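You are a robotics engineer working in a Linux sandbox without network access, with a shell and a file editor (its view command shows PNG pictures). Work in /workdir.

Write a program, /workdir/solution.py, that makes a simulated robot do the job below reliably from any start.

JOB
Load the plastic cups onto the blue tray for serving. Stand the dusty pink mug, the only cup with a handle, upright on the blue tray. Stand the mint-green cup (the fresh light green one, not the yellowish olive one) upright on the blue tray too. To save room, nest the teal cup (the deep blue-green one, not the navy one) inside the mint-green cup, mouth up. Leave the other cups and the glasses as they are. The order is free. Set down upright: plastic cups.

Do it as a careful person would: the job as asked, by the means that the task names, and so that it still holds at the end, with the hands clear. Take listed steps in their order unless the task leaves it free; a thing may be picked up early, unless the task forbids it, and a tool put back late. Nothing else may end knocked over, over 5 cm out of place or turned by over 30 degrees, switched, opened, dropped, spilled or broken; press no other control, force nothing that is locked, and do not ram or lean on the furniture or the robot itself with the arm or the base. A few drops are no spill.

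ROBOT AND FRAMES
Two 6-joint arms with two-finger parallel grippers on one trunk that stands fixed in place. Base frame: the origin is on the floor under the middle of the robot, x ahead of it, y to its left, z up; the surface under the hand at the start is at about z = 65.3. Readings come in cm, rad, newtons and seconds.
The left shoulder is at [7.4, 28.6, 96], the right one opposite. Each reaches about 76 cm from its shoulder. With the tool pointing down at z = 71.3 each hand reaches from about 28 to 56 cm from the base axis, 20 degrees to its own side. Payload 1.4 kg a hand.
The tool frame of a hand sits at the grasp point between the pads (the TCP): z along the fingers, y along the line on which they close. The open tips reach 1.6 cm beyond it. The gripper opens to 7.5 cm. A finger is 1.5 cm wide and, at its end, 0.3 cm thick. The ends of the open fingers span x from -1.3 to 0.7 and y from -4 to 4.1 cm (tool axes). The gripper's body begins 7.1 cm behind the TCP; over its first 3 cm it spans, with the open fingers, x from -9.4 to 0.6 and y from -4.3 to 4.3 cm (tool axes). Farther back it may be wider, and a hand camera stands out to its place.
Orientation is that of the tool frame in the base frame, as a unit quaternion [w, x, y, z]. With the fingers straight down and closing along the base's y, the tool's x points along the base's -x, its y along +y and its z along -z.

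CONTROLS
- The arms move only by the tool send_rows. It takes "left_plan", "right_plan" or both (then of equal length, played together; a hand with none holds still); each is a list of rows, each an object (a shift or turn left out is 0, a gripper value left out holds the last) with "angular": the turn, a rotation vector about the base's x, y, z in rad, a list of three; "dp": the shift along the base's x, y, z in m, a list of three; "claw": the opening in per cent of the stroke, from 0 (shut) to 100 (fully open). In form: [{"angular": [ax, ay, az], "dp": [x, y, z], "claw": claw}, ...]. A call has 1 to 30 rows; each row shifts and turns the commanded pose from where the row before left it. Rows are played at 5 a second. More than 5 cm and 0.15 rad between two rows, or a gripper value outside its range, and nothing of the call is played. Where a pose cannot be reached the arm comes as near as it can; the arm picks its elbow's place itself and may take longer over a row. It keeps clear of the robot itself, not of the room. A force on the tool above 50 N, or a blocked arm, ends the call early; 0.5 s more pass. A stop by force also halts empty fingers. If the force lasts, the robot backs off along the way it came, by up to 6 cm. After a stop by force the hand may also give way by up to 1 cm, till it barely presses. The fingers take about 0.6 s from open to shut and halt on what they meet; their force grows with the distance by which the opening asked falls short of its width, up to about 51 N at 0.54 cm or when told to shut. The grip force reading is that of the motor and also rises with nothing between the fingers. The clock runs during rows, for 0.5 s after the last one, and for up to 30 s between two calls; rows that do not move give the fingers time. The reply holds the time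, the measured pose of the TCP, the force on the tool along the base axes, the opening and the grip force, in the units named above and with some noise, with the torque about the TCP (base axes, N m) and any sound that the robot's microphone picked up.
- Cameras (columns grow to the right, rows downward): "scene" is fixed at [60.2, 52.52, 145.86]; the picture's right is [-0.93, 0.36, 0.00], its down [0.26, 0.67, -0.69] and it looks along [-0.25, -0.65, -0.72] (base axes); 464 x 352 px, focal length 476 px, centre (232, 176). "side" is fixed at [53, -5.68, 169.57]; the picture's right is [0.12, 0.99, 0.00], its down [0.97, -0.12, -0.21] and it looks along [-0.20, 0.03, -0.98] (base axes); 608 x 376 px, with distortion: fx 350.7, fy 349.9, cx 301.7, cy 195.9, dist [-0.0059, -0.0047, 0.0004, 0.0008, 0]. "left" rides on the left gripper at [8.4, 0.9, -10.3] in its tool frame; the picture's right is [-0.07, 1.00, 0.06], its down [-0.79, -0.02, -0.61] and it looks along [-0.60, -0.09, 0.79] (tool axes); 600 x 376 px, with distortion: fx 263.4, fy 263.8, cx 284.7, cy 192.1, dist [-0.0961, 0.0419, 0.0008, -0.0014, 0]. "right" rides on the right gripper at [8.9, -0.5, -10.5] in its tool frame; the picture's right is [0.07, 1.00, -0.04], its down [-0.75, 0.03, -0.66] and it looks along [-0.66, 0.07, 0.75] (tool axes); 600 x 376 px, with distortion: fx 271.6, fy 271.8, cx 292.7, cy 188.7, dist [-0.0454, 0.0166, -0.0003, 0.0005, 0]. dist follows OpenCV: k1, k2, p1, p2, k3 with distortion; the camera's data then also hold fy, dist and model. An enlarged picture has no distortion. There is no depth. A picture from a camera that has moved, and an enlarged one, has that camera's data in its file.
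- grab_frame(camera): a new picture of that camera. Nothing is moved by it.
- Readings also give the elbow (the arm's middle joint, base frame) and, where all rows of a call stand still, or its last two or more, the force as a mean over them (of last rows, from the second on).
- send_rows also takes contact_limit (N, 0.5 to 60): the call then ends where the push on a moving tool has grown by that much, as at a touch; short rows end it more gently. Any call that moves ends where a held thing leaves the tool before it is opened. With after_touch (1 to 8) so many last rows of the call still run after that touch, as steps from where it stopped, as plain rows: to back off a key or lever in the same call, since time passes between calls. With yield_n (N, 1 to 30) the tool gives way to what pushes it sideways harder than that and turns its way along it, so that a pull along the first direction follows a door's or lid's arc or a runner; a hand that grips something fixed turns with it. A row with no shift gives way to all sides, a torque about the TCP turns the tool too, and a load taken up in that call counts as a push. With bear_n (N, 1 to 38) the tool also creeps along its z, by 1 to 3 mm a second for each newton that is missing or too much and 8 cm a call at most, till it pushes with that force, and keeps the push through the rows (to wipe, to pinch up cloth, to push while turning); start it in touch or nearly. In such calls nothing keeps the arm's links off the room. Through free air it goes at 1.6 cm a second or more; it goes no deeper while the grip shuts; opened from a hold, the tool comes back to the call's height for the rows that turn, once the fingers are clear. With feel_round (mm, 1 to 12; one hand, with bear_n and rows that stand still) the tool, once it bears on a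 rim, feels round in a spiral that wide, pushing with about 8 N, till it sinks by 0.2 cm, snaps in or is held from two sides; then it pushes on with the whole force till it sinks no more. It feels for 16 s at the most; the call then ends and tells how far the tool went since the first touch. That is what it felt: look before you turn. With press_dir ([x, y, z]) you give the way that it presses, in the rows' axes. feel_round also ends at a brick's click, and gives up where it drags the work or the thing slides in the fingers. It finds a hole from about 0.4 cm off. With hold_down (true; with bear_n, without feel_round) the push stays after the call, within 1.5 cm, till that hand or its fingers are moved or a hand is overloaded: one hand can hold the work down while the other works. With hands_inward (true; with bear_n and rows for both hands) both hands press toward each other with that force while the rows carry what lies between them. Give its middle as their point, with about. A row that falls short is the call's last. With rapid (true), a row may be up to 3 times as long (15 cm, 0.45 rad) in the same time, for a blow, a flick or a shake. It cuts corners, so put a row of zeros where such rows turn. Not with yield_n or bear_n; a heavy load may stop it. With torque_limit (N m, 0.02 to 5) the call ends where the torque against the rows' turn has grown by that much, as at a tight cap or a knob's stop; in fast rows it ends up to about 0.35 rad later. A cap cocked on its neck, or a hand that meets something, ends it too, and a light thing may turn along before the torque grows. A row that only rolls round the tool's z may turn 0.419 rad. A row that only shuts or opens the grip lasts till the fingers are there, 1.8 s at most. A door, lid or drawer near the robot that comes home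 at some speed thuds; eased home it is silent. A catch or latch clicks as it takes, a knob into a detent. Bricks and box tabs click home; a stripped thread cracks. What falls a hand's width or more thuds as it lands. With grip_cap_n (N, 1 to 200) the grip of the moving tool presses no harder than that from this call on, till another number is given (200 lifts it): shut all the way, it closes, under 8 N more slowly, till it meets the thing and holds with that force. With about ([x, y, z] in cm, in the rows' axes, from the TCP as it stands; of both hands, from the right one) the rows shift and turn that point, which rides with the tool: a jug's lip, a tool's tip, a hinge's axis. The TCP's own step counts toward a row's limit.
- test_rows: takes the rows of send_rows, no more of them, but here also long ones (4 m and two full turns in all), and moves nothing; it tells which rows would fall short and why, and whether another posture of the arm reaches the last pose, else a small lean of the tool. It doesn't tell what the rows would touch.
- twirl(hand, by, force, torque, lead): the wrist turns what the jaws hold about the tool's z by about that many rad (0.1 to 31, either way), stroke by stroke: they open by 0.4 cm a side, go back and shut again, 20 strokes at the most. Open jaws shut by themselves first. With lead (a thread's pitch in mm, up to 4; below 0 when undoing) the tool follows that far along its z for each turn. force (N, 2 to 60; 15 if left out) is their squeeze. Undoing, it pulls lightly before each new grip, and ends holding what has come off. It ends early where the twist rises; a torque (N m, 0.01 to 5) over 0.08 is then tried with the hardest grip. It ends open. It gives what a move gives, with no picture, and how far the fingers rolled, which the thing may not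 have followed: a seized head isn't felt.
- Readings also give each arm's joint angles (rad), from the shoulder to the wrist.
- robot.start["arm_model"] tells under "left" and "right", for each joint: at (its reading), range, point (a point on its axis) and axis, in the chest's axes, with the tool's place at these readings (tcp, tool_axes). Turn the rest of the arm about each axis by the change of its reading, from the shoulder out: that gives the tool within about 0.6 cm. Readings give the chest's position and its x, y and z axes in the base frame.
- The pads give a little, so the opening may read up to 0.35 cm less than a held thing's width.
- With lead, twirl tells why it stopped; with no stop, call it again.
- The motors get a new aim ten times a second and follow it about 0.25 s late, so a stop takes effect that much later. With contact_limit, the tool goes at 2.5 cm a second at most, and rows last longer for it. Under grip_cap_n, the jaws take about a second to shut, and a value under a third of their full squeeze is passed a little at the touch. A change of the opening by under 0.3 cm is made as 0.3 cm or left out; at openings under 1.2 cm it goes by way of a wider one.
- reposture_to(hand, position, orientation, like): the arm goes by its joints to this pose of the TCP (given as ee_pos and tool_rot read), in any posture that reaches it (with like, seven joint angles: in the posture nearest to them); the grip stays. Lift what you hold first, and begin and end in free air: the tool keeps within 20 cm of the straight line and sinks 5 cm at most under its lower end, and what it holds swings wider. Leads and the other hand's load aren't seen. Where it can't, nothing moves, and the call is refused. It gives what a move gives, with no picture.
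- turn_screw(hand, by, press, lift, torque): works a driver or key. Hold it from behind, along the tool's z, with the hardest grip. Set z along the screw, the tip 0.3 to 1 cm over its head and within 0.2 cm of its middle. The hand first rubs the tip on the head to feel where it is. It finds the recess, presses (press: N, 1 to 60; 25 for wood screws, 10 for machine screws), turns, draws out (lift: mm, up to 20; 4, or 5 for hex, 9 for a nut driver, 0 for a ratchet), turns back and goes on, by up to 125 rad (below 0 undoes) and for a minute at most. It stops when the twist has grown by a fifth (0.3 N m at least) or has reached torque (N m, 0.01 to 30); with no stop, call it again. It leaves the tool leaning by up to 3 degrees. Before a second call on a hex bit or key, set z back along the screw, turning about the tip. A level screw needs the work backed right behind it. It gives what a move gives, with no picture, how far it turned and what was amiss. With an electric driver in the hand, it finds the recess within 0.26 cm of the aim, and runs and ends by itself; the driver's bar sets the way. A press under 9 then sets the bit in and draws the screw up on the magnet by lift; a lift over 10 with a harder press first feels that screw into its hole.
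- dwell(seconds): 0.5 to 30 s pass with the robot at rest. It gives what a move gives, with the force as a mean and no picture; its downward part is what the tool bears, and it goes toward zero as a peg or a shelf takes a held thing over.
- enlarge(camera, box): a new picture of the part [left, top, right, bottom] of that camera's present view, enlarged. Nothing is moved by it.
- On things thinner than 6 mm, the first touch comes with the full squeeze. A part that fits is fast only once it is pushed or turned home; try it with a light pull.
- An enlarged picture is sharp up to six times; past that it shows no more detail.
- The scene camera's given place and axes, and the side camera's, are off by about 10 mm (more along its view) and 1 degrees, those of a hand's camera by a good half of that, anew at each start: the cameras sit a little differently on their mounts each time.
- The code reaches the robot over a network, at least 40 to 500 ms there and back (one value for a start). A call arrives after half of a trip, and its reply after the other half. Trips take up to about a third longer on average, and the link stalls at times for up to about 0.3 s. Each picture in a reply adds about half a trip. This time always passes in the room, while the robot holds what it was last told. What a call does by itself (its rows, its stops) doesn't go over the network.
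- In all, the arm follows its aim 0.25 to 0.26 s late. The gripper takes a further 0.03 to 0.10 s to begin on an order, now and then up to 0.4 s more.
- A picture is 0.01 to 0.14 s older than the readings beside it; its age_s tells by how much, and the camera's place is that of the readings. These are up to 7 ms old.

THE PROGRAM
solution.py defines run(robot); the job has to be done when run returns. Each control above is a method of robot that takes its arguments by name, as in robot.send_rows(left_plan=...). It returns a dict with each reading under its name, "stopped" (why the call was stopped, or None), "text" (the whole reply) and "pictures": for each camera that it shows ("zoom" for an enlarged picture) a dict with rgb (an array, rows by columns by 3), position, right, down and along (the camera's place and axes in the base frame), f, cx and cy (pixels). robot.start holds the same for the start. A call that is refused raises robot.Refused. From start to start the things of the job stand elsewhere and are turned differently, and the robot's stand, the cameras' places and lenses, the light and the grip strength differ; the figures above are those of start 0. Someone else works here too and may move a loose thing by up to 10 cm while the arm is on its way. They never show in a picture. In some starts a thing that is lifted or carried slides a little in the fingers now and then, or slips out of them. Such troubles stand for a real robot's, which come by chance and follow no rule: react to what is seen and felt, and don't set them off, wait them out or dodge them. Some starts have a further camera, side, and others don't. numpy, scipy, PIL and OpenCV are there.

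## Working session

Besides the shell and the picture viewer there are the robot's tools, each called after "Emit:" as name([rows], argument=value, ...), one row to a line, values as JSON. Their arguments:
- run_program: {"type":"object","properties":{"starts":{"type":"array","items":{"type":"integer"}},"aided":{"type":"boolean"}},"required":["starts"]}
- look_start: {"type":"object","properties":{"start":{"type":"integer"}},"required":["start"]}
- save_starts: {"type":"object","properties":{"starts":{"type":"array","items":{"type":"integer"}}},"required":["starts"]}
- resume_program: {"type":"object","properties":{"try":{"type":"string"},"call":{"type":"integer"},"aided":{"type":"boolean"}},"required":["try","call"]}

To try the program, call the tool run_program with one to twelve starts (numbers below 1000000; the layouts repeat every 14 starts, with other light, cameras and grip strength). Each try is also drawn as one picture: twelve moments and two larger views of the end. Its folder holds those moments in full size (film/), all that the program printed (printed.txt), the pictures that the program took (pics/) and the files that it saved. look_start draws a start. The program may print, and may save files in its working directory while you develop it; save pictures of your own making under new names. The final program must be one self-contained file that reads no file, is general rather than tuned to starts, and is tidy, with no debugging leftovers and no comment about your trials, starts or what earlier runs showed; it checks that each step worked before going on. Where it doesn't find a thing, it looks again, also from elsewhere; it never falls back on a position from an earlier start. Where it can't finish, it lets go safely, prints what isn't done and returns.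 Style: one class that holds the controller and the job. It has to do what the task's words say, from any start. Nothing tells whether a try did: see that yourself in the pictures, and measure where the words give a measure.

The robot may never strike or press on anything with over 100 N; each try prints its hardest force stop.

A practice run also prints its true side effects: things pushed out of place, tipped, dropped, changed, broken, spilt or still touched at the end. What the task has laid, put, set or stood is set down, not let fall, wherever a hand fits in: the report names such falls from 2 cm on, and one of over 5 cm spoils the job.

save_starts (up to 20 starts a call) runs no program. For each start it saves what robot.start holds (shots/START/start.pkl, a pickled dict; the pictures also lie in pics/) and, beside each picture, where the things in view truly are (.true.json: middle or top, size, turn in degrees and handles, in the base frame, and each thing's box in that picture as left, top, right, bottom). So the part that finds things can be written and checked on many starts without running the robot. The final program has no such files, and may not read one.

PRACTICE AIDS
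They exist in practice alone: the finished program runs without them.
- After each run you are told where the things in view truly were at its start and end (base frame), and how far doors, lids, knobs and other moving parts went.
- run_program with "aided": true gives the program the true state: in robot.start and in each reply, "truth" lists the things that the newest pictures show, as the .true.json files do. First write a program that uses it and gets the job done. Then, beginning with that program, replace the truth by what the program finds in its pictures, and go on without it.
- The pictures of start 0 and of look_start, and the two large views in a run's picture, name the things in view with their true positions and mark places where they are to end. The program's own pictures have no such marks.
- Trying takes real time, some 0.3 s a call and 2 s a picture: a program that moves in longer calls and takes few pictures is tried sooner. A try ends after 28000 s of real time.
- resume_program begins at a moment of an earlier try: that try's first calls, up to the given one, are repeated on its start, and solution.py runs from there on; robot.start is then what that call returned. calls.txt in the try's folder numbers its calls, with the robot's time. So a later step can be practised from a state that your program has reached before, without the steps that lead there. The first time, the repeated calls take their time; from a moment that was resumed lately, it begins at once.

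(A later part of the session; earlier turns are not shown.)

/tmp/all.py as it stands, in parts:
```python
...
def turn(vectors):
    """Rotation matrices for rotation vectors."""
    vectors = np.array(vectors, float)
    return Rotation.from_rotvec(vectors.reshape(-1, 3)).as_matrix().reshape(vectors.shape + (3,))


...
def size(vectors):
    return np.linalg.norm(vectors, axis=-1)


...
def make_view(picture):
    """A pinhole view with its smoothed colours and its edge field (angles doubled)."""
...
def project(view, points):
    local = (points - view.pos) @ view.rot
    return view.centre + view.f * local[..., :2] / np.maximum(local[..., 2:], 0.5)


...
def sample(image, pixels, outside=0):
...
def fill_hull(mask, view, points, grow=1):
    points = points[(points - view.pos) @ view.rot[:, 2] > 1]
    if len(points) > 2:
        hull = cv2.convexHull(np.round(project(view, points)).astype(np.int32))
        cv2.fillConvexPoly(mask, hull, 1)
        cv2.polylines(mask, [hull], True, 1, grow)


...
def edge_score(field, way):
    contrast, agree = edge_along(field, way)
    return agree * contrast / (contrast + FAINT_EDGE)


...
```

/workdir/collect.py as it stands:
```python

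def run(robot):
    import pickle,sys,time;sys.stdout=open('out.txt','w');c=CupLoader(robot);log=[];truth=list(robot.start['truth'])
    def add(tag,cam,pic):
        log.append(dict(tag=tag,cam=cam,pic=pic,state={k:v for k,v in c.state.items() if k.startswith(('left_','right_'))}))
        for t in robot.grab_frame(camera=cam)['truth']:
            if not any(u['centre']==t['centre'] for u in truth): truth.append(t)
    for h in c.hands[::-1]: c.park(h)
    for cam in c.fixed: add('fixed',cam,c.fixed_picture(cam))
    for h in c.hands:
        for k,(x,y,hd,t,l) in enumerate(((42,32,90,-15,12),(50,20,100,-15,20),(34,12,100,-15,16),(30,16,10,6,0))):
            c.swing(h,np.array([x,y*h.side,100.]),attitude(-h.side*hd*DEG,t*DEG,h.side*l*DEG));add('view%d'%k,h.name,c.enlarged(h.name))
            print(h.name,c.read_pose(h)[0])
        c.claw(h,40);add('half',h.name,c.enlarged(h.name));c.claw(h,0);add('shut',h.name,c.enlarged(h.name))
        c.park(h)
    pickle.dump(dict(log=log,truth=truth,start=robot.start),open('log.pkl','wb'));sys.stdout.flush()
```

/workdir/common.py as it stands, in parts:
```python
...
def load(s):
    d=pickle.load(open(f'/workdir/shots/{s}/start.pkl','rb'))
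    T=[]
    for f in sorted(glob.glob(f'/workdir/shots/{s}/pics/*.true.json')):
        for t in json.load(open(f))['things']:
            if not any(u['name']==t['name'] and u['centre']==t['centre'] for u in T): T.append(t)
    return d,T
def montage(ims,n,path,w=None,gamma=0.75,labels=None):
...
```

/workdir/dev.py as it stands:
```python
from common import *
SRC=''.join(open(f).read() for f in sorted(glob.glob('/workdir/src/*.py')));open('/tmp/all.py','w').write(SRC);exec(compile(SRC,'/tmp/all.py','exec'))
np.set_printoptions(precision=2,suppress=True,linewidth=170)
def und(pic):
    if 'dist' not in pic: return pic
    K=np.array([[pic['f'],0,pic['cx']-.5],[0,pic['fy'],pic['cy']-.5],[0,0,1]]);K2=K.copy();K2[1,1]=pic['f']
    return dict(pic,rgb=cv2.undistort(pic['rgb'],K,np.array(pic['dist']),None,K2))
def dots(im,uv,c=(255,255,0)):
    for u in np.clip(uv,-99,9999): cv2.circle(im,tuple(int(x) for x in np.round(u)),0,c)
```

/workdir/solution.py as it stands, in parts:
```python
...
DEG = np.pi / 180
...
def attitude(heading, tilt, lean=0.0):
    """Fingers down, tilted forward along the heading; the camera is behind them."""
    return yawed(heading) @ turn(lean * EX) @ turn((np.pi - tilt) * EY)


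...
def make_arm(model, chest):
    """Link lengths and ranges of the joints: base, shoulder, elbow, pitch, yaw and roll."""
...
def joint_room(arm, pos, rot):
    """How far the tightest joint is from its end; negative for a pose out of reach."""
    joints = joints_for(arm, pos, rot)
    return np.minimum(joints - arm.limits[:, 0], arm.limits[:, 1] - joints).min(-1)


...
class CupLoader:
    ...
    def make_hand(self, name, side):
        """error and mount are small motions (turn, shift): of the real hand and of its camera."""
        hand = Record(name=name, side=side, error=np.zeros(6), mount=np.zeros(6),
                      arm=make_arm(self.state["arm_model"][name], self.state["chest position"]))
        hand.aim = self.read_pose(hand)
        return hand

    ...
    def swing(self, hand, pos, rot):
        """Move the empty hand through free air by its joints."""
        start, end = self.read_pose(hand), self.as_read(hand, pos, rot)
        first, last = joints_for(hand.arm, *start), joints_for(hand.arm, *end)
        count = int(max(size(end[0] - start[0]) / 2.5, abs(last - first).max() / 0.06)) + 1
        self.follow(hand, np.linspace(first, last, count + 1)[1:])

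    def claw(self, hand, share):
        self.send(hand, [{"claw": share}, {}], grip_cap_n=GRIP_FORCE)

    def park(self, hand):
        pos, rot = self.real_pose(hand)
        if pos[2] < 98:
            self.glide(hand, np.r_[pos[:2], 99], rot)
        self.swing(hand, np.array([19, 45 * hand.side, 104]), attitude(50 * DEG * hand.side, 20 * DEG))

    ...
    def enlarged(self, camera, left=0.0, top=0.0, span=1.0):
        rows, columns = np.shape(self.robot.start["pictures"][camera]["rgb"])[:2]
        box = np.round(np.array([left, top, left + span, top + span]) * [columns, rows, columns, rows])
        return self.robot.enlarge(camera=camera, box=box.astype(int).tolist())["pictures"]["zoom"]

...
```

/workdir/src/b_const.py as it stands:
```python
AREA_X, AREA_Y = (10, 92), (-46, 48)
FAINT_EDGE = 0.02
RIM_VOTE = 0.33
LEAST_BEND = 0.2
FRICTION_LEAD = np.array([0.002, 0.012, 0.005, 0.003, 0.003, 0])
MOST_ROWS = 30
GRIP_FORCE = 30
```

View /workdir/v/a.png

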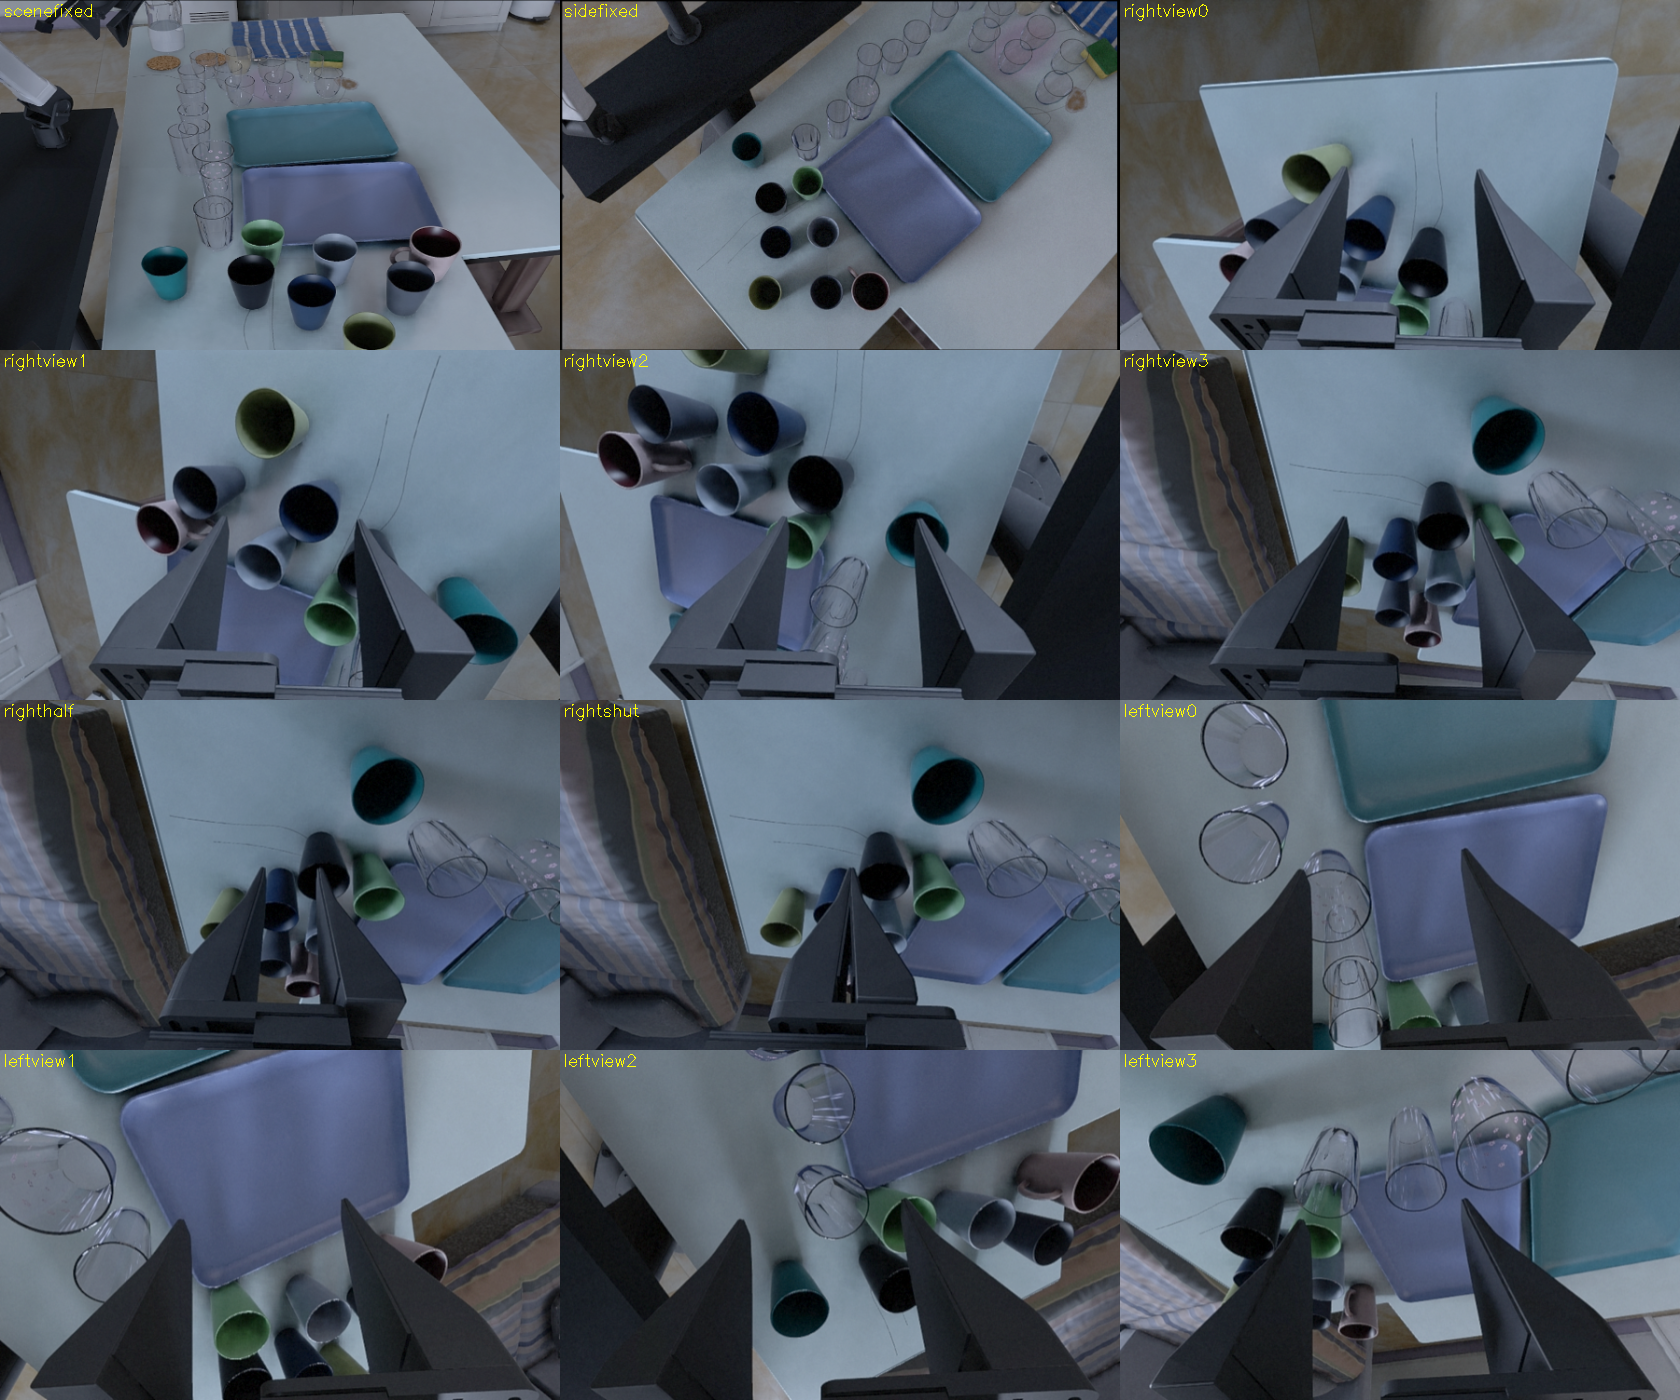

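```bash
cd /workdir && python - <<'E'
from dev import *
d,T=load(0)
a=make_arm(d['arm_model']['right'],d['chest position'])
for x,y,hd,t,l in ((50,18,100,-15,22),(42,2,115,-12,24),(33,12,95,-15,18),(29,14,10,6,0)):
    R=attitude(hd*DEG,t*DEG,-l*DEG);print(joint_room(a,np.array([x,-y,100.]),R))
s=open('collect.py').read()
i=s.index("        for k,(x,y");j=s.index("        c.park(h)\n    pickle")
s=s[:i]+"""        add('open',h.name,c.enlarged(h.name))
        for k,(x,y,hd,t,l) in enumerate(((50,18,100,-15,22),(42,2,115,-12,24),(33,12,95,-15,18),(29,14,10,6,0))):
            c.swing(h,np.array([x,y*h.side,100.]),attitude(-h.side*hd*DEG,t*DEG,h.side*l*DEG))
            if k==0: add('open',h.name,c.enlarged(h.name));c.claw(h,0)
            add('view%d'%k,h.name,c.enlarged(h.name))
"""+s[j:]
open('collect.py','w').write(s)
E
cat src/*.py collect.py > solution.py
```

```text
0.42647228073597243
0.41813802214751816
0.23325848408122463
0.21903481401324632
```

Emit:
run_program(starts=[29,31,32,33,34,35,36,37,38,39,40,44], aided=true)

```text
start 29: the program ran to its end; ended at 74 s after 50 calls; force stops 0; side effects: none; picture: runs/012_start29/film.png
truly, at the start (base frame, cm): mug middle [59.3, -12.4, 72.5], turned 101.0 degrees; tray middle [61.6, 8.3, 68.6], turned 84.0 degrees; mint plastic cup middle [42.2, -6.7, 72.4], turned -118.0 degrees; plastic cup middle [27.8, -6.4, 72.4], turned 82.0 degrees; slim glass middle [35.9, 9.5, 74.6], turned -33.0 degrees; faceted glass middle [35.9, 1.8, 73.7], turned 45.0 degrees; floral glass middle [38.9, 17.2, 74.0], turned 28.0 degrees; plastic cup middle [41.3, -15.2, 72.4], turned -72.0 degrees; plain highball glass middle [33.8, 24.9, 74.5], turned -22.0 degrees; navy plastic cup middle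 [49.0, -19.7, 72.4], turned -112.0 degrees; pale grey plastic cup middle [50.8, -10.7, 72.4], turned 88.0 degrees; short glass middle [37.6, 31.6, 72.1], turned 103.0 degrees; olive plastic cup middle [54.9, -26.3, 72.4], turned -71.0 degrees; short glass middle [41.0, 41.0, 72.1], turned 134.0 degrees; dark grey plastic cup middle [67.3, -18.1, 72.4], turned 99.0 degrees
truly, at the end (base frame, cm): mug middle [59.3, -12.4, 72.5], turned 101.0 degrees; tray middle [61.6, 8.3, 68.6], turned 84.0 degrees; mint plastic cup middle [42.2, -6.7, 72.4], turned -118.0 degrees; plastic cup middle [27.8, -6.4, 72.4], turned 82.0 degrees; short glass middle [37.5, 52.2, 72.1], turned 94.0 degrees; plain highball glass middle [33.8, 24.9, 74.5], turned -22.0 degrees; short glass middle [41.0, 41.0, 72.1], turned 134.0 degrees; short glass middle [37.6, 31.6, 72.1], turned 103.0 degrees; short glass middle [37.5, 61.0, 72.1], turned 103.0 degrees

start 31: the program ran to its end; ended at 66 s after 49 calls; force stops 0; side effects: none; picture: runs/012_start31/film.png
truly, at the start (base frame, cm): mug middle [59.8, -3.2, 70.8], turned 99.0 degrees; tray middle [59.8, 17.8, 66.9], turned 93.0 degrees; mint plastic cup middle [29.1, 1.0, 70.5], turned -94.0 degrees; plastic cup middle [44.4, 1.8, 70.5], turned 166.0 degrees; floral glass middle [37.9, 24.5, 71.8], turned 34.0 degrees; slim glass middle [38.4, 16.8, 72.4], turned -16.0 degrees; plain highball glass middle [32.3, 31.4, 72.2], turned -16.0 degrees; faceted glass middle [37.6, 9.1, 71.5], turned 65.0 degrees; short glass middle [31.7, 39.8, 70.0], turned 97.0 degrees; plastic cup middle [43.3, -6.6, 70.5], turned -66.0 degrees; short glass middle [35.8, 47.1, 70.0], turned 98.0 degrees; pale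 grey plastic cup middle [52.0, -1.4, 70.5], turned 94.0 degrees; navy plastic cup middle [50.2, -16.7, 70.5], turned -73.0 degrees; short glass middle [34.6, 56.5, 70.0], turned 122.0 degrees; tray middle [58.0, 42.9, 66.9], turned 93.0 degrees; olive plastic cup middle [57.7, -13.9, 70.5], turned -66.0 degrees
truly, at the end (base frame, cm): mug middle [59.8, -3.2, 70.8], turned 99.0 degrees; tray middle [59.8, 17.8, 66.9], turned 93.0 degrees; mint plastic cup middle [29.1, 1.0, 70.5], turned -94.0 degrees; plastic cup middle [44.4, 1.8, 70.5], turned 166.0 degrees; short glass middle [31.7, 39.8, 70.0], turned 97.0 degrees; plain highball glass middle [32.3, 31.4, 72.2], turned -16.0 degrees; short glass middle [35.8, 47.1, 70.0], turned 98.0 degrees; short glass middle [34.6, 56.5, 70.0], turned 122.0 degrees; short glass middle [32.5, 66.6, 70.0], turned 109.0 degrees; floral glass middle [37.9, 24.5, 71.8], turned 34.0 degrees

start 32: the program ran to its end; ended at 91 s after 49 calls; force stops 0; side effects: none; picture: runs/012_start32/film.png
truly, at the start (base frame, cm): mug middle [57.0, -2.6, 68.8], turned 6.0 degrees; tray middle [55.5, 14.7, 65.0], turned 90.0 degrees; mint plastic cup middle [39.5, 0.5, 68.6], turned -118.0 degrees; plastic cup middle [23.6, 2.3, 68.6], turned 113.0 degrees; floral glass middle [34.5, 22.4, 70.2], turned 30.0 degrees; plain highball glass middle [29.4, 29.5, 70.6], turned -20.0 degrees; slim glass middle [34.5, 14.9, 70.7], turned -20.0 degrees; plastic cup middle [37.9, -8.3, 68.6], turned -70.0 degrees; short glass middle [29.8, 37.2, 68.3], turned 122.0 degrees; faceted glass middle [34.8, 8.4, 69.8], turned 55.0 degrees; short glass middle [35.1, 42.4, 68.3], turned 105.0 degrees; navy plastic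 cup middle [45.4, -12.3, 68.6], turned -110.0 degrees; pale grey plastic cup middle [46.7, -3.7, 68.6], turned 90.0 degrees; olive plastic cup middle [49.5, -20.5, 68.6], turned -121.0 degrees; short glass middle [30.0, 51.2, 68.3], turned 67.0 degrees; tray middle [55.2, 39.3, 65.0], turned 90.0 degrees
truly, at the end (base frame, cm): mug middle [57.0, -2.6, 68.8], turned 6.0 degrees; tray middle [55.5, 14.7, 65.0], turned 90.0 degrees; mint plastic cup middle [39.5, 0.5, 68.6], turned -118.0 degrees; plastic cup middle [23.6, 2.3, 68.6], turned 113.0 degrees; short glass middle [30.0, 51.2, 68.3], turned 67.0 degrees; short glass middle [29.8, 37.2, 68.3], turned 122.0 degrees; plain highball glass middle [29.4, 29.5, 70.6], turned -20.0 degrees; short glass middle [35.1, 42.4, 68.3], turned 105.0 degrees; short glass middle [31.6, 63.9, 68.3], turned 105.0 degrees; floral glass middle [34.5, 22.4, 70.2], turned 30.0 degrees

start 33: the program ran to its end; ended at 63 s after 49 calls; force stops 0; side effects: none; picture: runs/012_start33/film.png
truly, at the start (base frame, cm): mug middle [62.0, -6.6, 70.2], turned 99.0 degrees; tray middle [64.2, 14.6, 66.4], turned 88.0 degrees; mint plastic cup middle [32.0, 3.3, 70.1], turned -104.0 degrees; plastic cup middle [47.6, 0.6, 70.1], turned -24.0 degrees; slim glass middle [39.4, 15.7, 72.1], turned 26.0 degrees; plain highball glass middle [33.6, 27.4, 72.0], turned -75.0 degrees; floral glass middle [43.5, 23.0, 71.6], turned 29.0 degrees; faceted glass middle [42.5, 9.0, 71.2], turned 47.0 degrees; short glass middle [40.1, 33.8, 69.7], turned 115.0 degrees; plastic cup middle [46.0, -7.8, 70.1], turned -71.0 degrees; pale grey plastic cup middle [55.0, -3.5, 70.1], turned 89.0 degrees; short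 glass middle [40.3, 44.2, 69.7], turned 152.0 degrees; navy plastic cup middle [51.1, -15.0, 70.1], turned -52.0 degrees
truly, at the end (base frame, cm): mug middle [62.0, -6.6, 70.2], turned 99.0 degrees; tray middle [64.2, 14.6, 66.4], turned 88.0 degrees; mint plastic cup middle [32.0, 3.3, 70.1], turned -104.0 degrees; plastic cup middle [47.6, 0.6, 70.1], turned -24.0 degrees; plain highball glass middle [33.6, 27.4, 72.0], turned -75.0 degrees; short glass middle [40.3, 44.2, 69.7], turned 152.0 degrees; short glass middle [38.1, 54.5, 69.7], turned 147.0 degrees; short glass middle [40.1, 33.8, 69.7], turned 115.0 degrees

start 34: the program ran to its end; ended at 74 s after 50 calls; force stops 0; side effects: none; picture: runs/012_start34/film.png
truly, at the start (base frame, cm): mug middle [67.6, -9.8, 72.2], turned 19.0 degrees; tray middle [63.4, 6.6, 68.1], turned 93.0 degrees; mint plastic cup middle [47.3, -9.7, 71.6], turned -101.0 degrees; plastic cup middle [28.5, -9.3, 71.6], turned 175.0 degrees; plain highball glass middle [34.6, 20.1, 73.5], turned -16.0 degrees; floral glass middle [40.3, 13.2, 73.1], turned 34.0 degrees; slim glass middle [38.3, 5.7, 73.6], turned -35.0 degrees; short glass middle [35.6, 27.4, 71.3], turned 116.0 degrees; faceted glass middle [39.0, -1.7, 72.7], turned 95.0 degrees; plastic cup middle [45.9, -18.0, 71.6], turned -66.0 degrees; short glass middle [39.5, 36.1, 71.3], turned 104.0 degrees; pale grey plastic cup middle [54.9, -15.9, 71.6], turned 123.0 degrees; navy plastic cup middle [51.9, -26.1, 71.6], turned -96.0 degrees; short glass middle [31.2, 46.0, 71.3], turned 137.0 degrees; tray middle [60.3, 31.9, 68.1], turned 94.0 degrees; dimpled glass middle [43.7, 48.6, 70.9], turned 93.0 degrees
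truly, at the end (base frame, cm): mug middle [67.6, -9.8, 72.2], turned 19.0 degrees; tray middle [63.4, 6.6, 68.1], turned 93.0 degrees; mint plastic cup middle [47.3, -9.7, 71.6], turned -101.0 degrees; plastic cup middle [28.5, -9.3, 71.6], turned 175.0 degrees; short glass middle [31.2, 46.0, 71.3], turned 137.0 degrees; short glass middle [34.4, 55.4, 71.3], turned 109.0 degrees; short glass middle [39.5, 36.1, 71.3], turned 104.0 degrees; dimpled glass middle [43.7, 48.6, 70.9], turned 93.0 degrees; short glass middle [35.6, 27.4, 71.3], turned 116.0 degrees; dimpled glass middle [37.1, 64.8, 70.9], turned 84.0 degrees; dimpled glass middle [43.1, 57.5, 70.9], turned 109.0 degrees; plain highball glass middle [34.6, 20.1, 73.5], turned -16.0 degrees

start 35: the program ran to its end; ended at 70 s after 49 calls; force stops 0; side effects: none; picture: runs/012_start35/film.png
truly, at the start (base frame, cm): mug middle [22.9, -0.2, 71.5], turned 98.0 degrees; tray middle [55.9, 8.4, 67.7], turned 88.0 degrees; mint plastic cup middle [37.6, -5.1, 71.3], turned -97.0 degrees; plastic cup middle [51.8, -14.4, 71.3], turned -17.0 degrees; plastic cup middle [35.7, -13.5, 71.3], turned -73.0 degrees; navy plastic cup middle [41.3, -21.2, 71.3], turned -145.0 degrees; pale grey plastic cup middle [45.2, -9.3, 71.3], turned 87.0 degrees; olive plastic cup middle [49.3, -27.1, 71.3], turned -105.0 degrees; slim glass middle [33.8, 10.8, 73.3], turned -23.0 degrees; faceted glass middle [33.6, 4.0, 72.4], turned 52.0 degrees; floral glass middle [34.2, 18.6, 72.8], turned 27.0 degrees; plain highball glass middle [26.9, 26.1, 73.2], turned -63.0 degrees; dark grey plastic cup middle [62.8, -18.5, 71.3], turned 98.0 degrees; short glass middle [27.8, 36.0,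 70.9], turned 79.0 degrees
truly, at the end (base frame, cm): mug middle [22.9, -0.2, 71.5], turned 98.0 degrees; tray middle [55.9, 8.4, 67.7], turned 88.0 degrees; mint plastic cup middle [37.6, -5.1, 71.3], turned -97.0 degrees; plastic cup middle [51.8, -14.4, 71.3], turned -17.0 degrees; short glass middle [27.8, 36.0, 70.9], turned 79.0 degrees; short glass middle [32.5, 50.9, 70.9], turned 103.0 degrees; plain highball glass middle [26.9, 26.1, 73.2], turned -63.0 degrees; short glass middle [36.1, 41.2, 70.9], turned 87.0 degrees; short glass middle [33.8, 61.9, 70.9], turned 102.0 degrees; dimpled glass middle [44.5, 54.1, 70.6], turned 102.0 degrees; floral glass middle [34.2, 18.6, 72.8], turned 27.0 degrees

start 36: the program ran to its end; ended at 77 s after 49 calls; force stops 0; side effects: none; picture: runs/012_start36/film.png
truly, at the start (base frame, cm): mug middle [54.5, -17.2, 69.0], turned 95.0 degrees; tray middle [56.5, 2.4, 65.4], turned 84.0 degrees; mint plastic cup middle [39.8, -10.7, 68.8], turned -121.0 degrees; plastic cup middle [27.7, -9.0, 68.8], turned 96.0 degrees; floral glass middle [36.3, 12.2, 70.3], turned 25.0 degrees; slim glass middle [35.7, 4.7, 70.8], turned -25.0 degrees; plain highball glass middle [31.9, 19.7, 70.7], turned -25.0 degrees; faceted glass middle [35.3, -1.8, 70.0], turned 50.0 degrees; short glass middle [35.8, 25.8, 68.5], turned 100.0 degrees; plastic cup middle [36.8, -18.7, 68.8], turned -75.0 degrees; navy plastic cup middle [43.9, -23.4, 68.8], turned -115.0 degrees; short glass middle [34.6, 33.1, 68.5], turned 72.0 degrees; pale grey plastic cup middle [46.0, -15.0, 68.8], turned 85.0 degrees; olive plastic cup middle [47.1, -31.7, 68.8], turned -105.0 degrees; dark grey plastic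 cup middle [57.1, -27.6, 68.8], turned 92.0 degrees; short glass middle [33.8, 43.7, 68.5], turned 50.0 degrees
truly, at the end (base frame, cm): mug middle [54.5, -17.2, 69.0], turned 95.0 degrees; tray middle [56.5, 2.4, 65.4], turned 84.0 degrees; mint plastic cup middle [39.8, -10.7, 68.8], turned -121.0 degrees; plastic cup middle [27.7, -9.0, 68.8], turned 96.0 degrees; short glass middle [33.8, 43.7, 68.5], turned 50.0 degrees; short glass middle [34.6, 33.1, 68.5], turned 72.0 degrees; short glass middle [37.4, 53.8, 68.5], turned 100.0 degrees; plain highball glass middle [31.9, 19.7, 70.7], turned -25.0 degrees; short glass middle [35.8, 25.8, 68.5], turned 100.0 degrees

start 37: the program ran to its end; ended at 62 s after 50 calls; force stops 0; side effects: none; picture: runs/012_start37/film.png
truly, at the start (base frame, cm): mug middle [62.1, 1.5, 73.7], turned 162.0 degrees; tray middle [61.5, 18.6, 69.3], turned 89.0 degrees; mint plastic cup middle [45.1, 2.6, 73.2], turned -109.0 degrees; plastic cup middle [26.3, 0.5, 73.2], turned -63.0 degrees; floral glass middle [38.2, 26.2, 74.6], turned 31.0 degrees; slim glass middle [38.4, 18.3, 75.1], turned -19.0 degrees; plain highball glass middle [32.7, 33.6, 75.0], turned -19.0 degrees; plastic cup middle [42.4, -6.1, 73.2], turned -69.0 degrees; faceted glass middle [35.2, 9.1, 74.2], turned 37.0 degrees; short glass middle [31.6, 41.6, 72.7], turned 84.0 degrees; navy plastic cup middle [50.4, -10.2, 73.2], turned -109.0 degrees; pale grey plastic cup middle [51.7, -1.1, 73.2], turned 91.0 degrees; olive plastic cup middle [53.7, -20.1, 73.2], turned -90.0 degrees; short glass middle [38.0, 49.5, 72.7], turned 123.0 degrees; short glass middle [34.2, 58.6, 72.7], turned 126.0 degrees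; dark grey plastic cup middle [67.1, -14.6, 73.2], turned 121.0 degrees
truly, at the end (base frame, cm): mug middle [62.1, 1.5, 73.7], turned 162.0 degrees; tray middle [61.5, 18.6, 69.3], turned 89.0 degrees; mint plastic cup middle [45.1, 2.6, 73.2], turned -109.0 degrees; plastic cup middle [26.3, 0.5, 73.2], turned -63.0 degrees; plain highball glass middle [32.7, 33.6, 75.0], turned -19.0 degrees; short glass middle [31.6, 41.6, 72.7], turned 84.0 degrees; short glass middle [38.0, 49.5, 72.7], turned 123.0 degrees; short glass middle [34.2, 58.6, 72.7], turned 126.0 degrees; floral glass middle [38.2, 26.2, 74.6], turned 31.0 degrees; short glass middle [34.4, 69.9, 72.7], turned 106.0 degrees; slim glass middle [38.4, 18.3, 75.1], turned -19.0 degrees

start 38: the program ran to its end; ended at 66 s after 50 calls; force stops 0; side effects: none; picture: runs/012_start38/film.png
truly, at the start (base frame, cm): mug middle [69.9, -7.7, 73.6], turned -9.0 degrees; tray middle [64.4, 10.6, 69.4], turned 91.0 degrees; mint plastic cup middle [40.6, -6.9, 73.3], turned -109.0 degrees; plastic cup middle [49.0, -4.4, 73.3], turned -115.0 degrees; plain highball glass middle [33.0, 20.7, 74.9], turned -35.0 degrees; slim glass middle [42.5, 10.5, 75.0], turned -18.0 degrees; floral glass middle [42.3, 18.4, 74.5], turned 32.0 degrees; faceted glass middle [40.4, 2.9, 74.1], turned 67.0 degrees; plastic cup middle [46.4, -13.7, 73.3], turned -68.0 degrees; short glass middle [39.3, 30.1, 72.6], turned 86.0 degrees; navy plastic cup middle [54.4, -17.7, 73.3], turned -108.0 degrees; pale grey plastic cup middle [57.5, -8.4, 73.3], turned 91.0 degrees; short glass middle [42.6, 42.2, 72.6], turned 147.0 degrees; olive plastic cup middle [62.3, -26.0, 73.3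], turned -69.0 degrees
truly, at the end (base frame, cm): mug middle [69.9, -7.7, 73.6], turned -9.0 degrees; tray middle [64.4, 10.6, 69.4], turned 91.0 degrees; mint plastic cup middle [40.6, -6.9, 73.3], turned -109.0 degrees; plastic cup middle [49.0, -4.4, 73.3], turned -115.0 degrees; short glass middle [37.1, 51.9, 72.6], turned 139.0 degrees; short glass middle [42.6, 42.2, 72.6], turned 147.0 degrees; short glass middle [39.3, 30.1, 72.6], turned 86.0 degrees; plain highball glass middle [33.0, 20.7, 74.9], turned -35.0 degrees; short glass middle [38.5, 61.7, 72.6], turned 107.0 degrees

start 39: the program ran to its end; ended at 66 s after 49 calls; force stops 0; side effects: none; picture: runs/012_start39/film.png
truly, at the start (base frame, cm): mug middle [27.2, -6.0, 72.1], turned -102.0 degrees; tray middle [62.3, 7.8, 67.9], turned 84.0 degrees; mint plastic cup middle [45.5, -5.7, 71.8], turned -115.0 degrees; plastic cup middle [59.4, -13.3, 71.8], turned 20.0 degrees; plastic cup middle [41.9, -13.8, 71.8], turned -75.0 degrees; navy plastic cup middle [43.9, -23.3, 71.8], turned -128.0 degrees; pale grey plastic cup middle [51.4, -10.0, 71.8], turned 85.0 degrees; faceted glass middle [37.4, 0.4, 72.7], turned 37.0 degrees; slim glass middle [38.1, 10.4, 73.7], turned -7.0 degrees; floral glass middle [41.6, 18.0, 73.1], turned 25.0 degrees; olive plastic cup middle [59.5, -24.8, 71.8], turned -78.0 degrees; plain highball glass middle [33.1, 30.2, 73.5], turned -68.0 degrees; short glass middle [41.2, 32.0, 71.2], turned 100.0 degrees; dark grey plastic cup middle [68.6, -16.8, 71.8], turned 47.0 degrees
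truly, at the end (base frame, cm): mug middle [27.2, -6.0, 72.1], turned -102.0 degrees; tray middle [62.3, 7.8, 67.9], turned 84.0 degrees; mint plastic cup middle [45.5, -5.7, 71.8], turned -115.0 degrees; plastic cup middle [59.4, -13.3, 71.8], turned 20.0 degrees; plain highball glass middle [33.1, 30.2, 73.5], turned -68.0 degrees; short glass middle [38.9, 51.0, 71.2], turned 83.0 degrees; short glass middle [42.1, 39.9, 71.2], turned 88.0 degrees; short glass middle [41.2, 32.0, 71.2], turned 100.0 degrees; short glass middle [43.1, 60.8, 71.2], turned 100.0 degrees

start 40: the program ran to its end; ended at 64 s after 50 calls; force stops 0; side effects: none; picture: runs/012_start40/film.png
truly, at the start (base frame, cm): mug middle [56.2, -12.4, 80.5], turned 99.0 degrees; tray middle [59.9, 11.5, 76.2], turned 87.0 degrees; mint plastic cup middle [40.4, -5.1, 80.2], turned -115.0 degrees; plastic cup middle [23.1, -2.9, 80.2], turned -141.0 degrees; floral glass middle [34.4, 21.7, 82.0], turned 29.0 degrees; navy plastic cup middle [44.4, -22.3, 80.2], turned -130.0 degrees; plain highball glass middle [28.7, 30.0, 82.5], turned -21.0 degrees; short glass middle [32.7, 37.4, 79.9], turned 104.0 degrees; olive plastic cup middle [53.4, -25.3, 80.2], turned -77.0 degrees; plastic cup middle [37.6, -14.0, 80.2], turned -71.0 degrees; slim glass middle [34.3, 12.9, 82.7], turned -21.0 degrees; short glass middle [34.0, 47.1, 79.9], turned 96.0 degrees; pale grey plastic cup middle [48.0, -8.9, 80.2], turned 89.0 degrees; tray middle [58.8, 40.7, 76.2], turned 89.0 degrees; dark grey plastic cup middle [65.8, -23.3, 80.2], turned 60.0 degrees; faceted glass middle [34.1, 3.3, 81.6], turned 39.0 degrees
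truly, at the end (base frame, cm): mug middle [56.2, -12.4, 80.5], turned 99.0 degrees; tray middle [59.9, 11.5, 76.2], turned 87.0 degrees; mint plastic cup middle [40.4, -5.1, 80.2], turned -115.0 degrees; plastic cup middle [23.1, -2.9, 80.2], turned -141.0 degrees; plain highball glass middle [28.7, 30.0, 82.5], turned -21.0 degrees; short glass middle [34.0, 47.1, 79.9], turned 96.0 degrees; short glass middle [32.7, 37.4, 79.9], turned 104.0 degrees; short glass middle [33.0, 59.6, 79.9], turned 108.0 degrees; floral glass middle [34.4, 21.7, 82.0], turned 29.0 degrees; short glass middle [32.1, 69.8, 79.9], turned 104.0 degrees; dimpled glass middle [44.3, 61.6, 79.5], turned 104.0 degrees; navy plastic cup middle [44.4, -22.3, 80.2], turned -130.0 degrees; plastic cup middle [37.6, -14.0, 80.2], turned -71.0 degrees; dimpled glass middle [42.0, 71.3, 79.5], turned 104.0 degrees; slim glass middle [34.3, 12.9, 82.7], turned -21.0 degrees

start 44: the program ran to its end; ended at 61 s after 48 calls; force stops 0; side effects: none; picture: runs/012_start44/film.png
truly, at the start (base frame, cm): mug middle [73.4, -6.7, 77.7], turned -179.0 degrees; tray middle [62.3, 15.2, 73.4], turned 89.0 degrees; mint plastic cup middle [46.1, -1.1, 77.5], turned -107.0 degrees; plastic cup middle [29.6, -6.9, 77.5], turned 25.0 degrees; slim glass middle [38.5, 15.4, 79.3], turned -17.0 degrees; floral glass middle [38.0, 23.9, 78.7], turned 33.0 degrees; plain highball glass middle [32.0, 31.6, 79.1], turned -17.0 degrees; faceted glass middle [37.8, 5.4, 78.3], turned 36.0 degrees; short glass middle [33.7, 39.5, 76.8], turned 94.0 degrees; plastic cup middle [43.5, -10.4, 77.5], turned -67.0 degrees; short glass middle [33.3, 48.1, 76.8], turned 154.0 degrees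; pale grey plastic cup middle [57.9, -6.1, 77.5], turned 104.0 degrees; olive plastic cup middle [59.7, -25.1, 77.5], turned -124.0 degrees
truly, at the end (base frame, cm): mug middle [73.4, -6.7, 77.7], turned -179.0 degrees; tray middle [62.3, 15.2, 73.4], turned 89.0 degrees; mint plastic cup middle [46.1, -1.1, 77.5], turned -107.0 degrees; plastic cup middle [29.6, -6.9, 77.5], turned 25.0 degrees; short glass middle [33.3, 48.1, 76.8], turned 154.0 degrees; plain highball glass middle [32.0, 31.6, 79.1], turned -17.0 degrees; short glass middle [33.7, 39.5, 76.8], turned 94.0 degrees; short glass middle [32.6, 59.5, 76.8], turned 161.0 degrees; floral glass middle [38.0, 23.9, 78.7], turned 33.0 degrees; short glass middle [32.7, 70.2, 76.8], turned 108.0 degrees; dimpled glass middle [45.0, 63.1, 76.4], turned 108.0 degrees
```

```bash
cd /workdir && cat >> src/b_const.py <<'E'
FINGER = np.array([[1.6, -0.4, 0.25], [0.4, -1.3, 0.4], [-0.7, -2.25, 0.55], [-2.0, -3.3, 1.0],
                   [-3.4, -4.7, 1.45], [-4.7, -7.0, 1.9], [-5.4, -8.7, 2.1], [-7.4, -9.4, 2.8]])
TAPER = 0.085
CUP_HEIGHT, MUG_HEIGHT = 2.78, 2.52
E
cat > src/d_fit.py <<'E'


def moved(points, motion, pivot):
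    """Points after a small motion: a turn about the pivot, then a shift."""
    return pivot + (points - pivot) @ np.swapaxes(turn(motion[..., :3]), -1, -2) + motion[..., None, 3:]


def dashes(corners, step=0.3):
    """A polyline as short dashes, each a pair of points."""
    length = np.r_[0, np.cumsum(size(np.diff(corners, axis=0)))]
    at = np.arange(step / 2, length[-1], step)[:, None] + [0, 0.01]
    return np.stack([np.interp(at, length, values) for values in np.transpose(corners)], -1)


def settle(view, outline, pivot, spread):
    """The likely motion that lays an outline on the view's edges, and how well it fits (0 to 1)."""
    def pixels(units, end=0):
        return project(view, moved(outline[:, end], units * spread, pivot))

    if len(outline) < 15:
        return np.zeros(6), 0.0
    chance, best = np.random.default_rng(0), np.zeros(6)
    trials = np.vstack([best, 1.2 * chance.normal(size=(2500, 6))])
    clear = view.field * (view.blind == 0)[..., None]
    for blur in (5, 3.5, 2.5, 1.7, 1.2, 0.8, 0.5, 0.3):
        way = pixels(best, 1) - pixels(best)
        field = cv2.GaussianBlur(clear, (0, 0), blur) * (0.2 + blur / 4)
        fits = edge_score(sample(field, pixels(trials)), way.astype(np.float32)).mean(1)
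        elite = trials[np.argsort(0.5 * (trials**2).sum(1) - 100 * fits)[:int(2 + 6 * blur)]]
        best = elite[0]
        across = way[:, ::-1] * [1, -1] / size(way)[:, None]
        effect = 100 * ((pixels(best + 0.01 * np.eye(6)) - pixels(best)) * across).sum(-1)
        scatter = np.linalg.inv(6 * effect @ effect.T / (len(outline) * blur**2) + 4 * np.eye(6))
        trials = np.vstack([elite, np.resize(elite, (500, 6)) + chance.multivariate_normal(0 * best, scatter, 500)])
    return best * spread, edge_score(sample(clear, pixels(best)), way).mean()


def finger_sections(opening, side):
    """The corners of a finger's cross-sections from its tip back, in tool axes."""
    return np.array([[[x, side * (opening / 2 + y), z] for x in (0.6, far) for y in (0, thick)]
                     for z, far, thick in FINGER])


def finger_outline(opening):
    """The edges of both fingertips that stand against the background in the hand's camera."""
    fingers = [finger_sections(opening, side) for side in (-1, 1)]
    return np.vstack([dashes(np.vstack([finger[2::-1, 1], finger[0, 0], finger[:3, 2]]), 0.1) for finger in fingers])


def hide_hand(view, pos, rot, opening):
    for side in (-1, 1):
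        finger = pos + finger_sections(opening, side) @ rot.T
        for part in zip(finger, finger[1:]):
            fill_hull(view.blind, view, np.vstack(part), 13)
    body = np.array([[x, y, z] for x in (-9, 0.9) for y in (-5, 5) for z in (-5.6, -9)])
    fill_hull(view.blind, view, pos + body @ rot.T, 13)
E
cat > t2.py <<'E'
from dev import *
import time
ims=[];X=[]
for f in sorted(glob.glob('runs/012_*/log.pkl')):
    L=pickle.load(open(f,'rb'))
    for h in('right','left'):
        E=[e for e in L['log'] if e['tag']=='open' and e['cam']==h];V=[make_view(e['pic']) for e in E];v=V[1];s=E[1]['state']
        p=np.array(s[h+'_ee_pos']);R=Rotation.from_quat(np.roll(s[h+'_tool_rot'],-1)).as_matrix()
        v.pos=R.T@(v.pos-p);v.rot=R.T@v.rot;v.field=(V[0].field+V[1].field)/2
        o=finger_outline(s[h+'_gripper_width']);t0=time.time();x,q=settle(v,o,np.zeros(3),np.r_[[.6*DEG]*3,[.6]*3]);X.append(np.r_[x[:3]/DEG,x[3:],q])
        c=project(v,np.array([0,0,.5])+x[3:]).astype(int);im=cv2.resize(E[1]['pic']['rgb'][c[1]-35:c[1]+55,c[0]-125:c[0]+125],None,fx=3,fy=3,interpolation=cv2.INTER_CUBIC)
        dots(im,(project(v,moved(o[:,0],x,0))-c+[125.5,35.5])*3-.5);ims.append(im)
X=np.array(X);print(X.mean(0),X.std(0),X[:,6],time.time()-t0);montage(ims[:8],2,'v/a.png')
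E
python t2.py
```

```text
[ 0.06 -0.08 -0.02 -0.08 -0.04  0.    0.83] [0.16 0.14 0.12 0.43 0.4  0.46 0.03] [0.84 0.86 0.82 0.86 0.8  0.83 0.82 0.86 0.81 0.88 0.83 0.89 0.81 0.84 0.81 0.84 0.78 0.87 0.78 0.86 0.84 0.87 0.78 0.85] 0.0798494815826416
```

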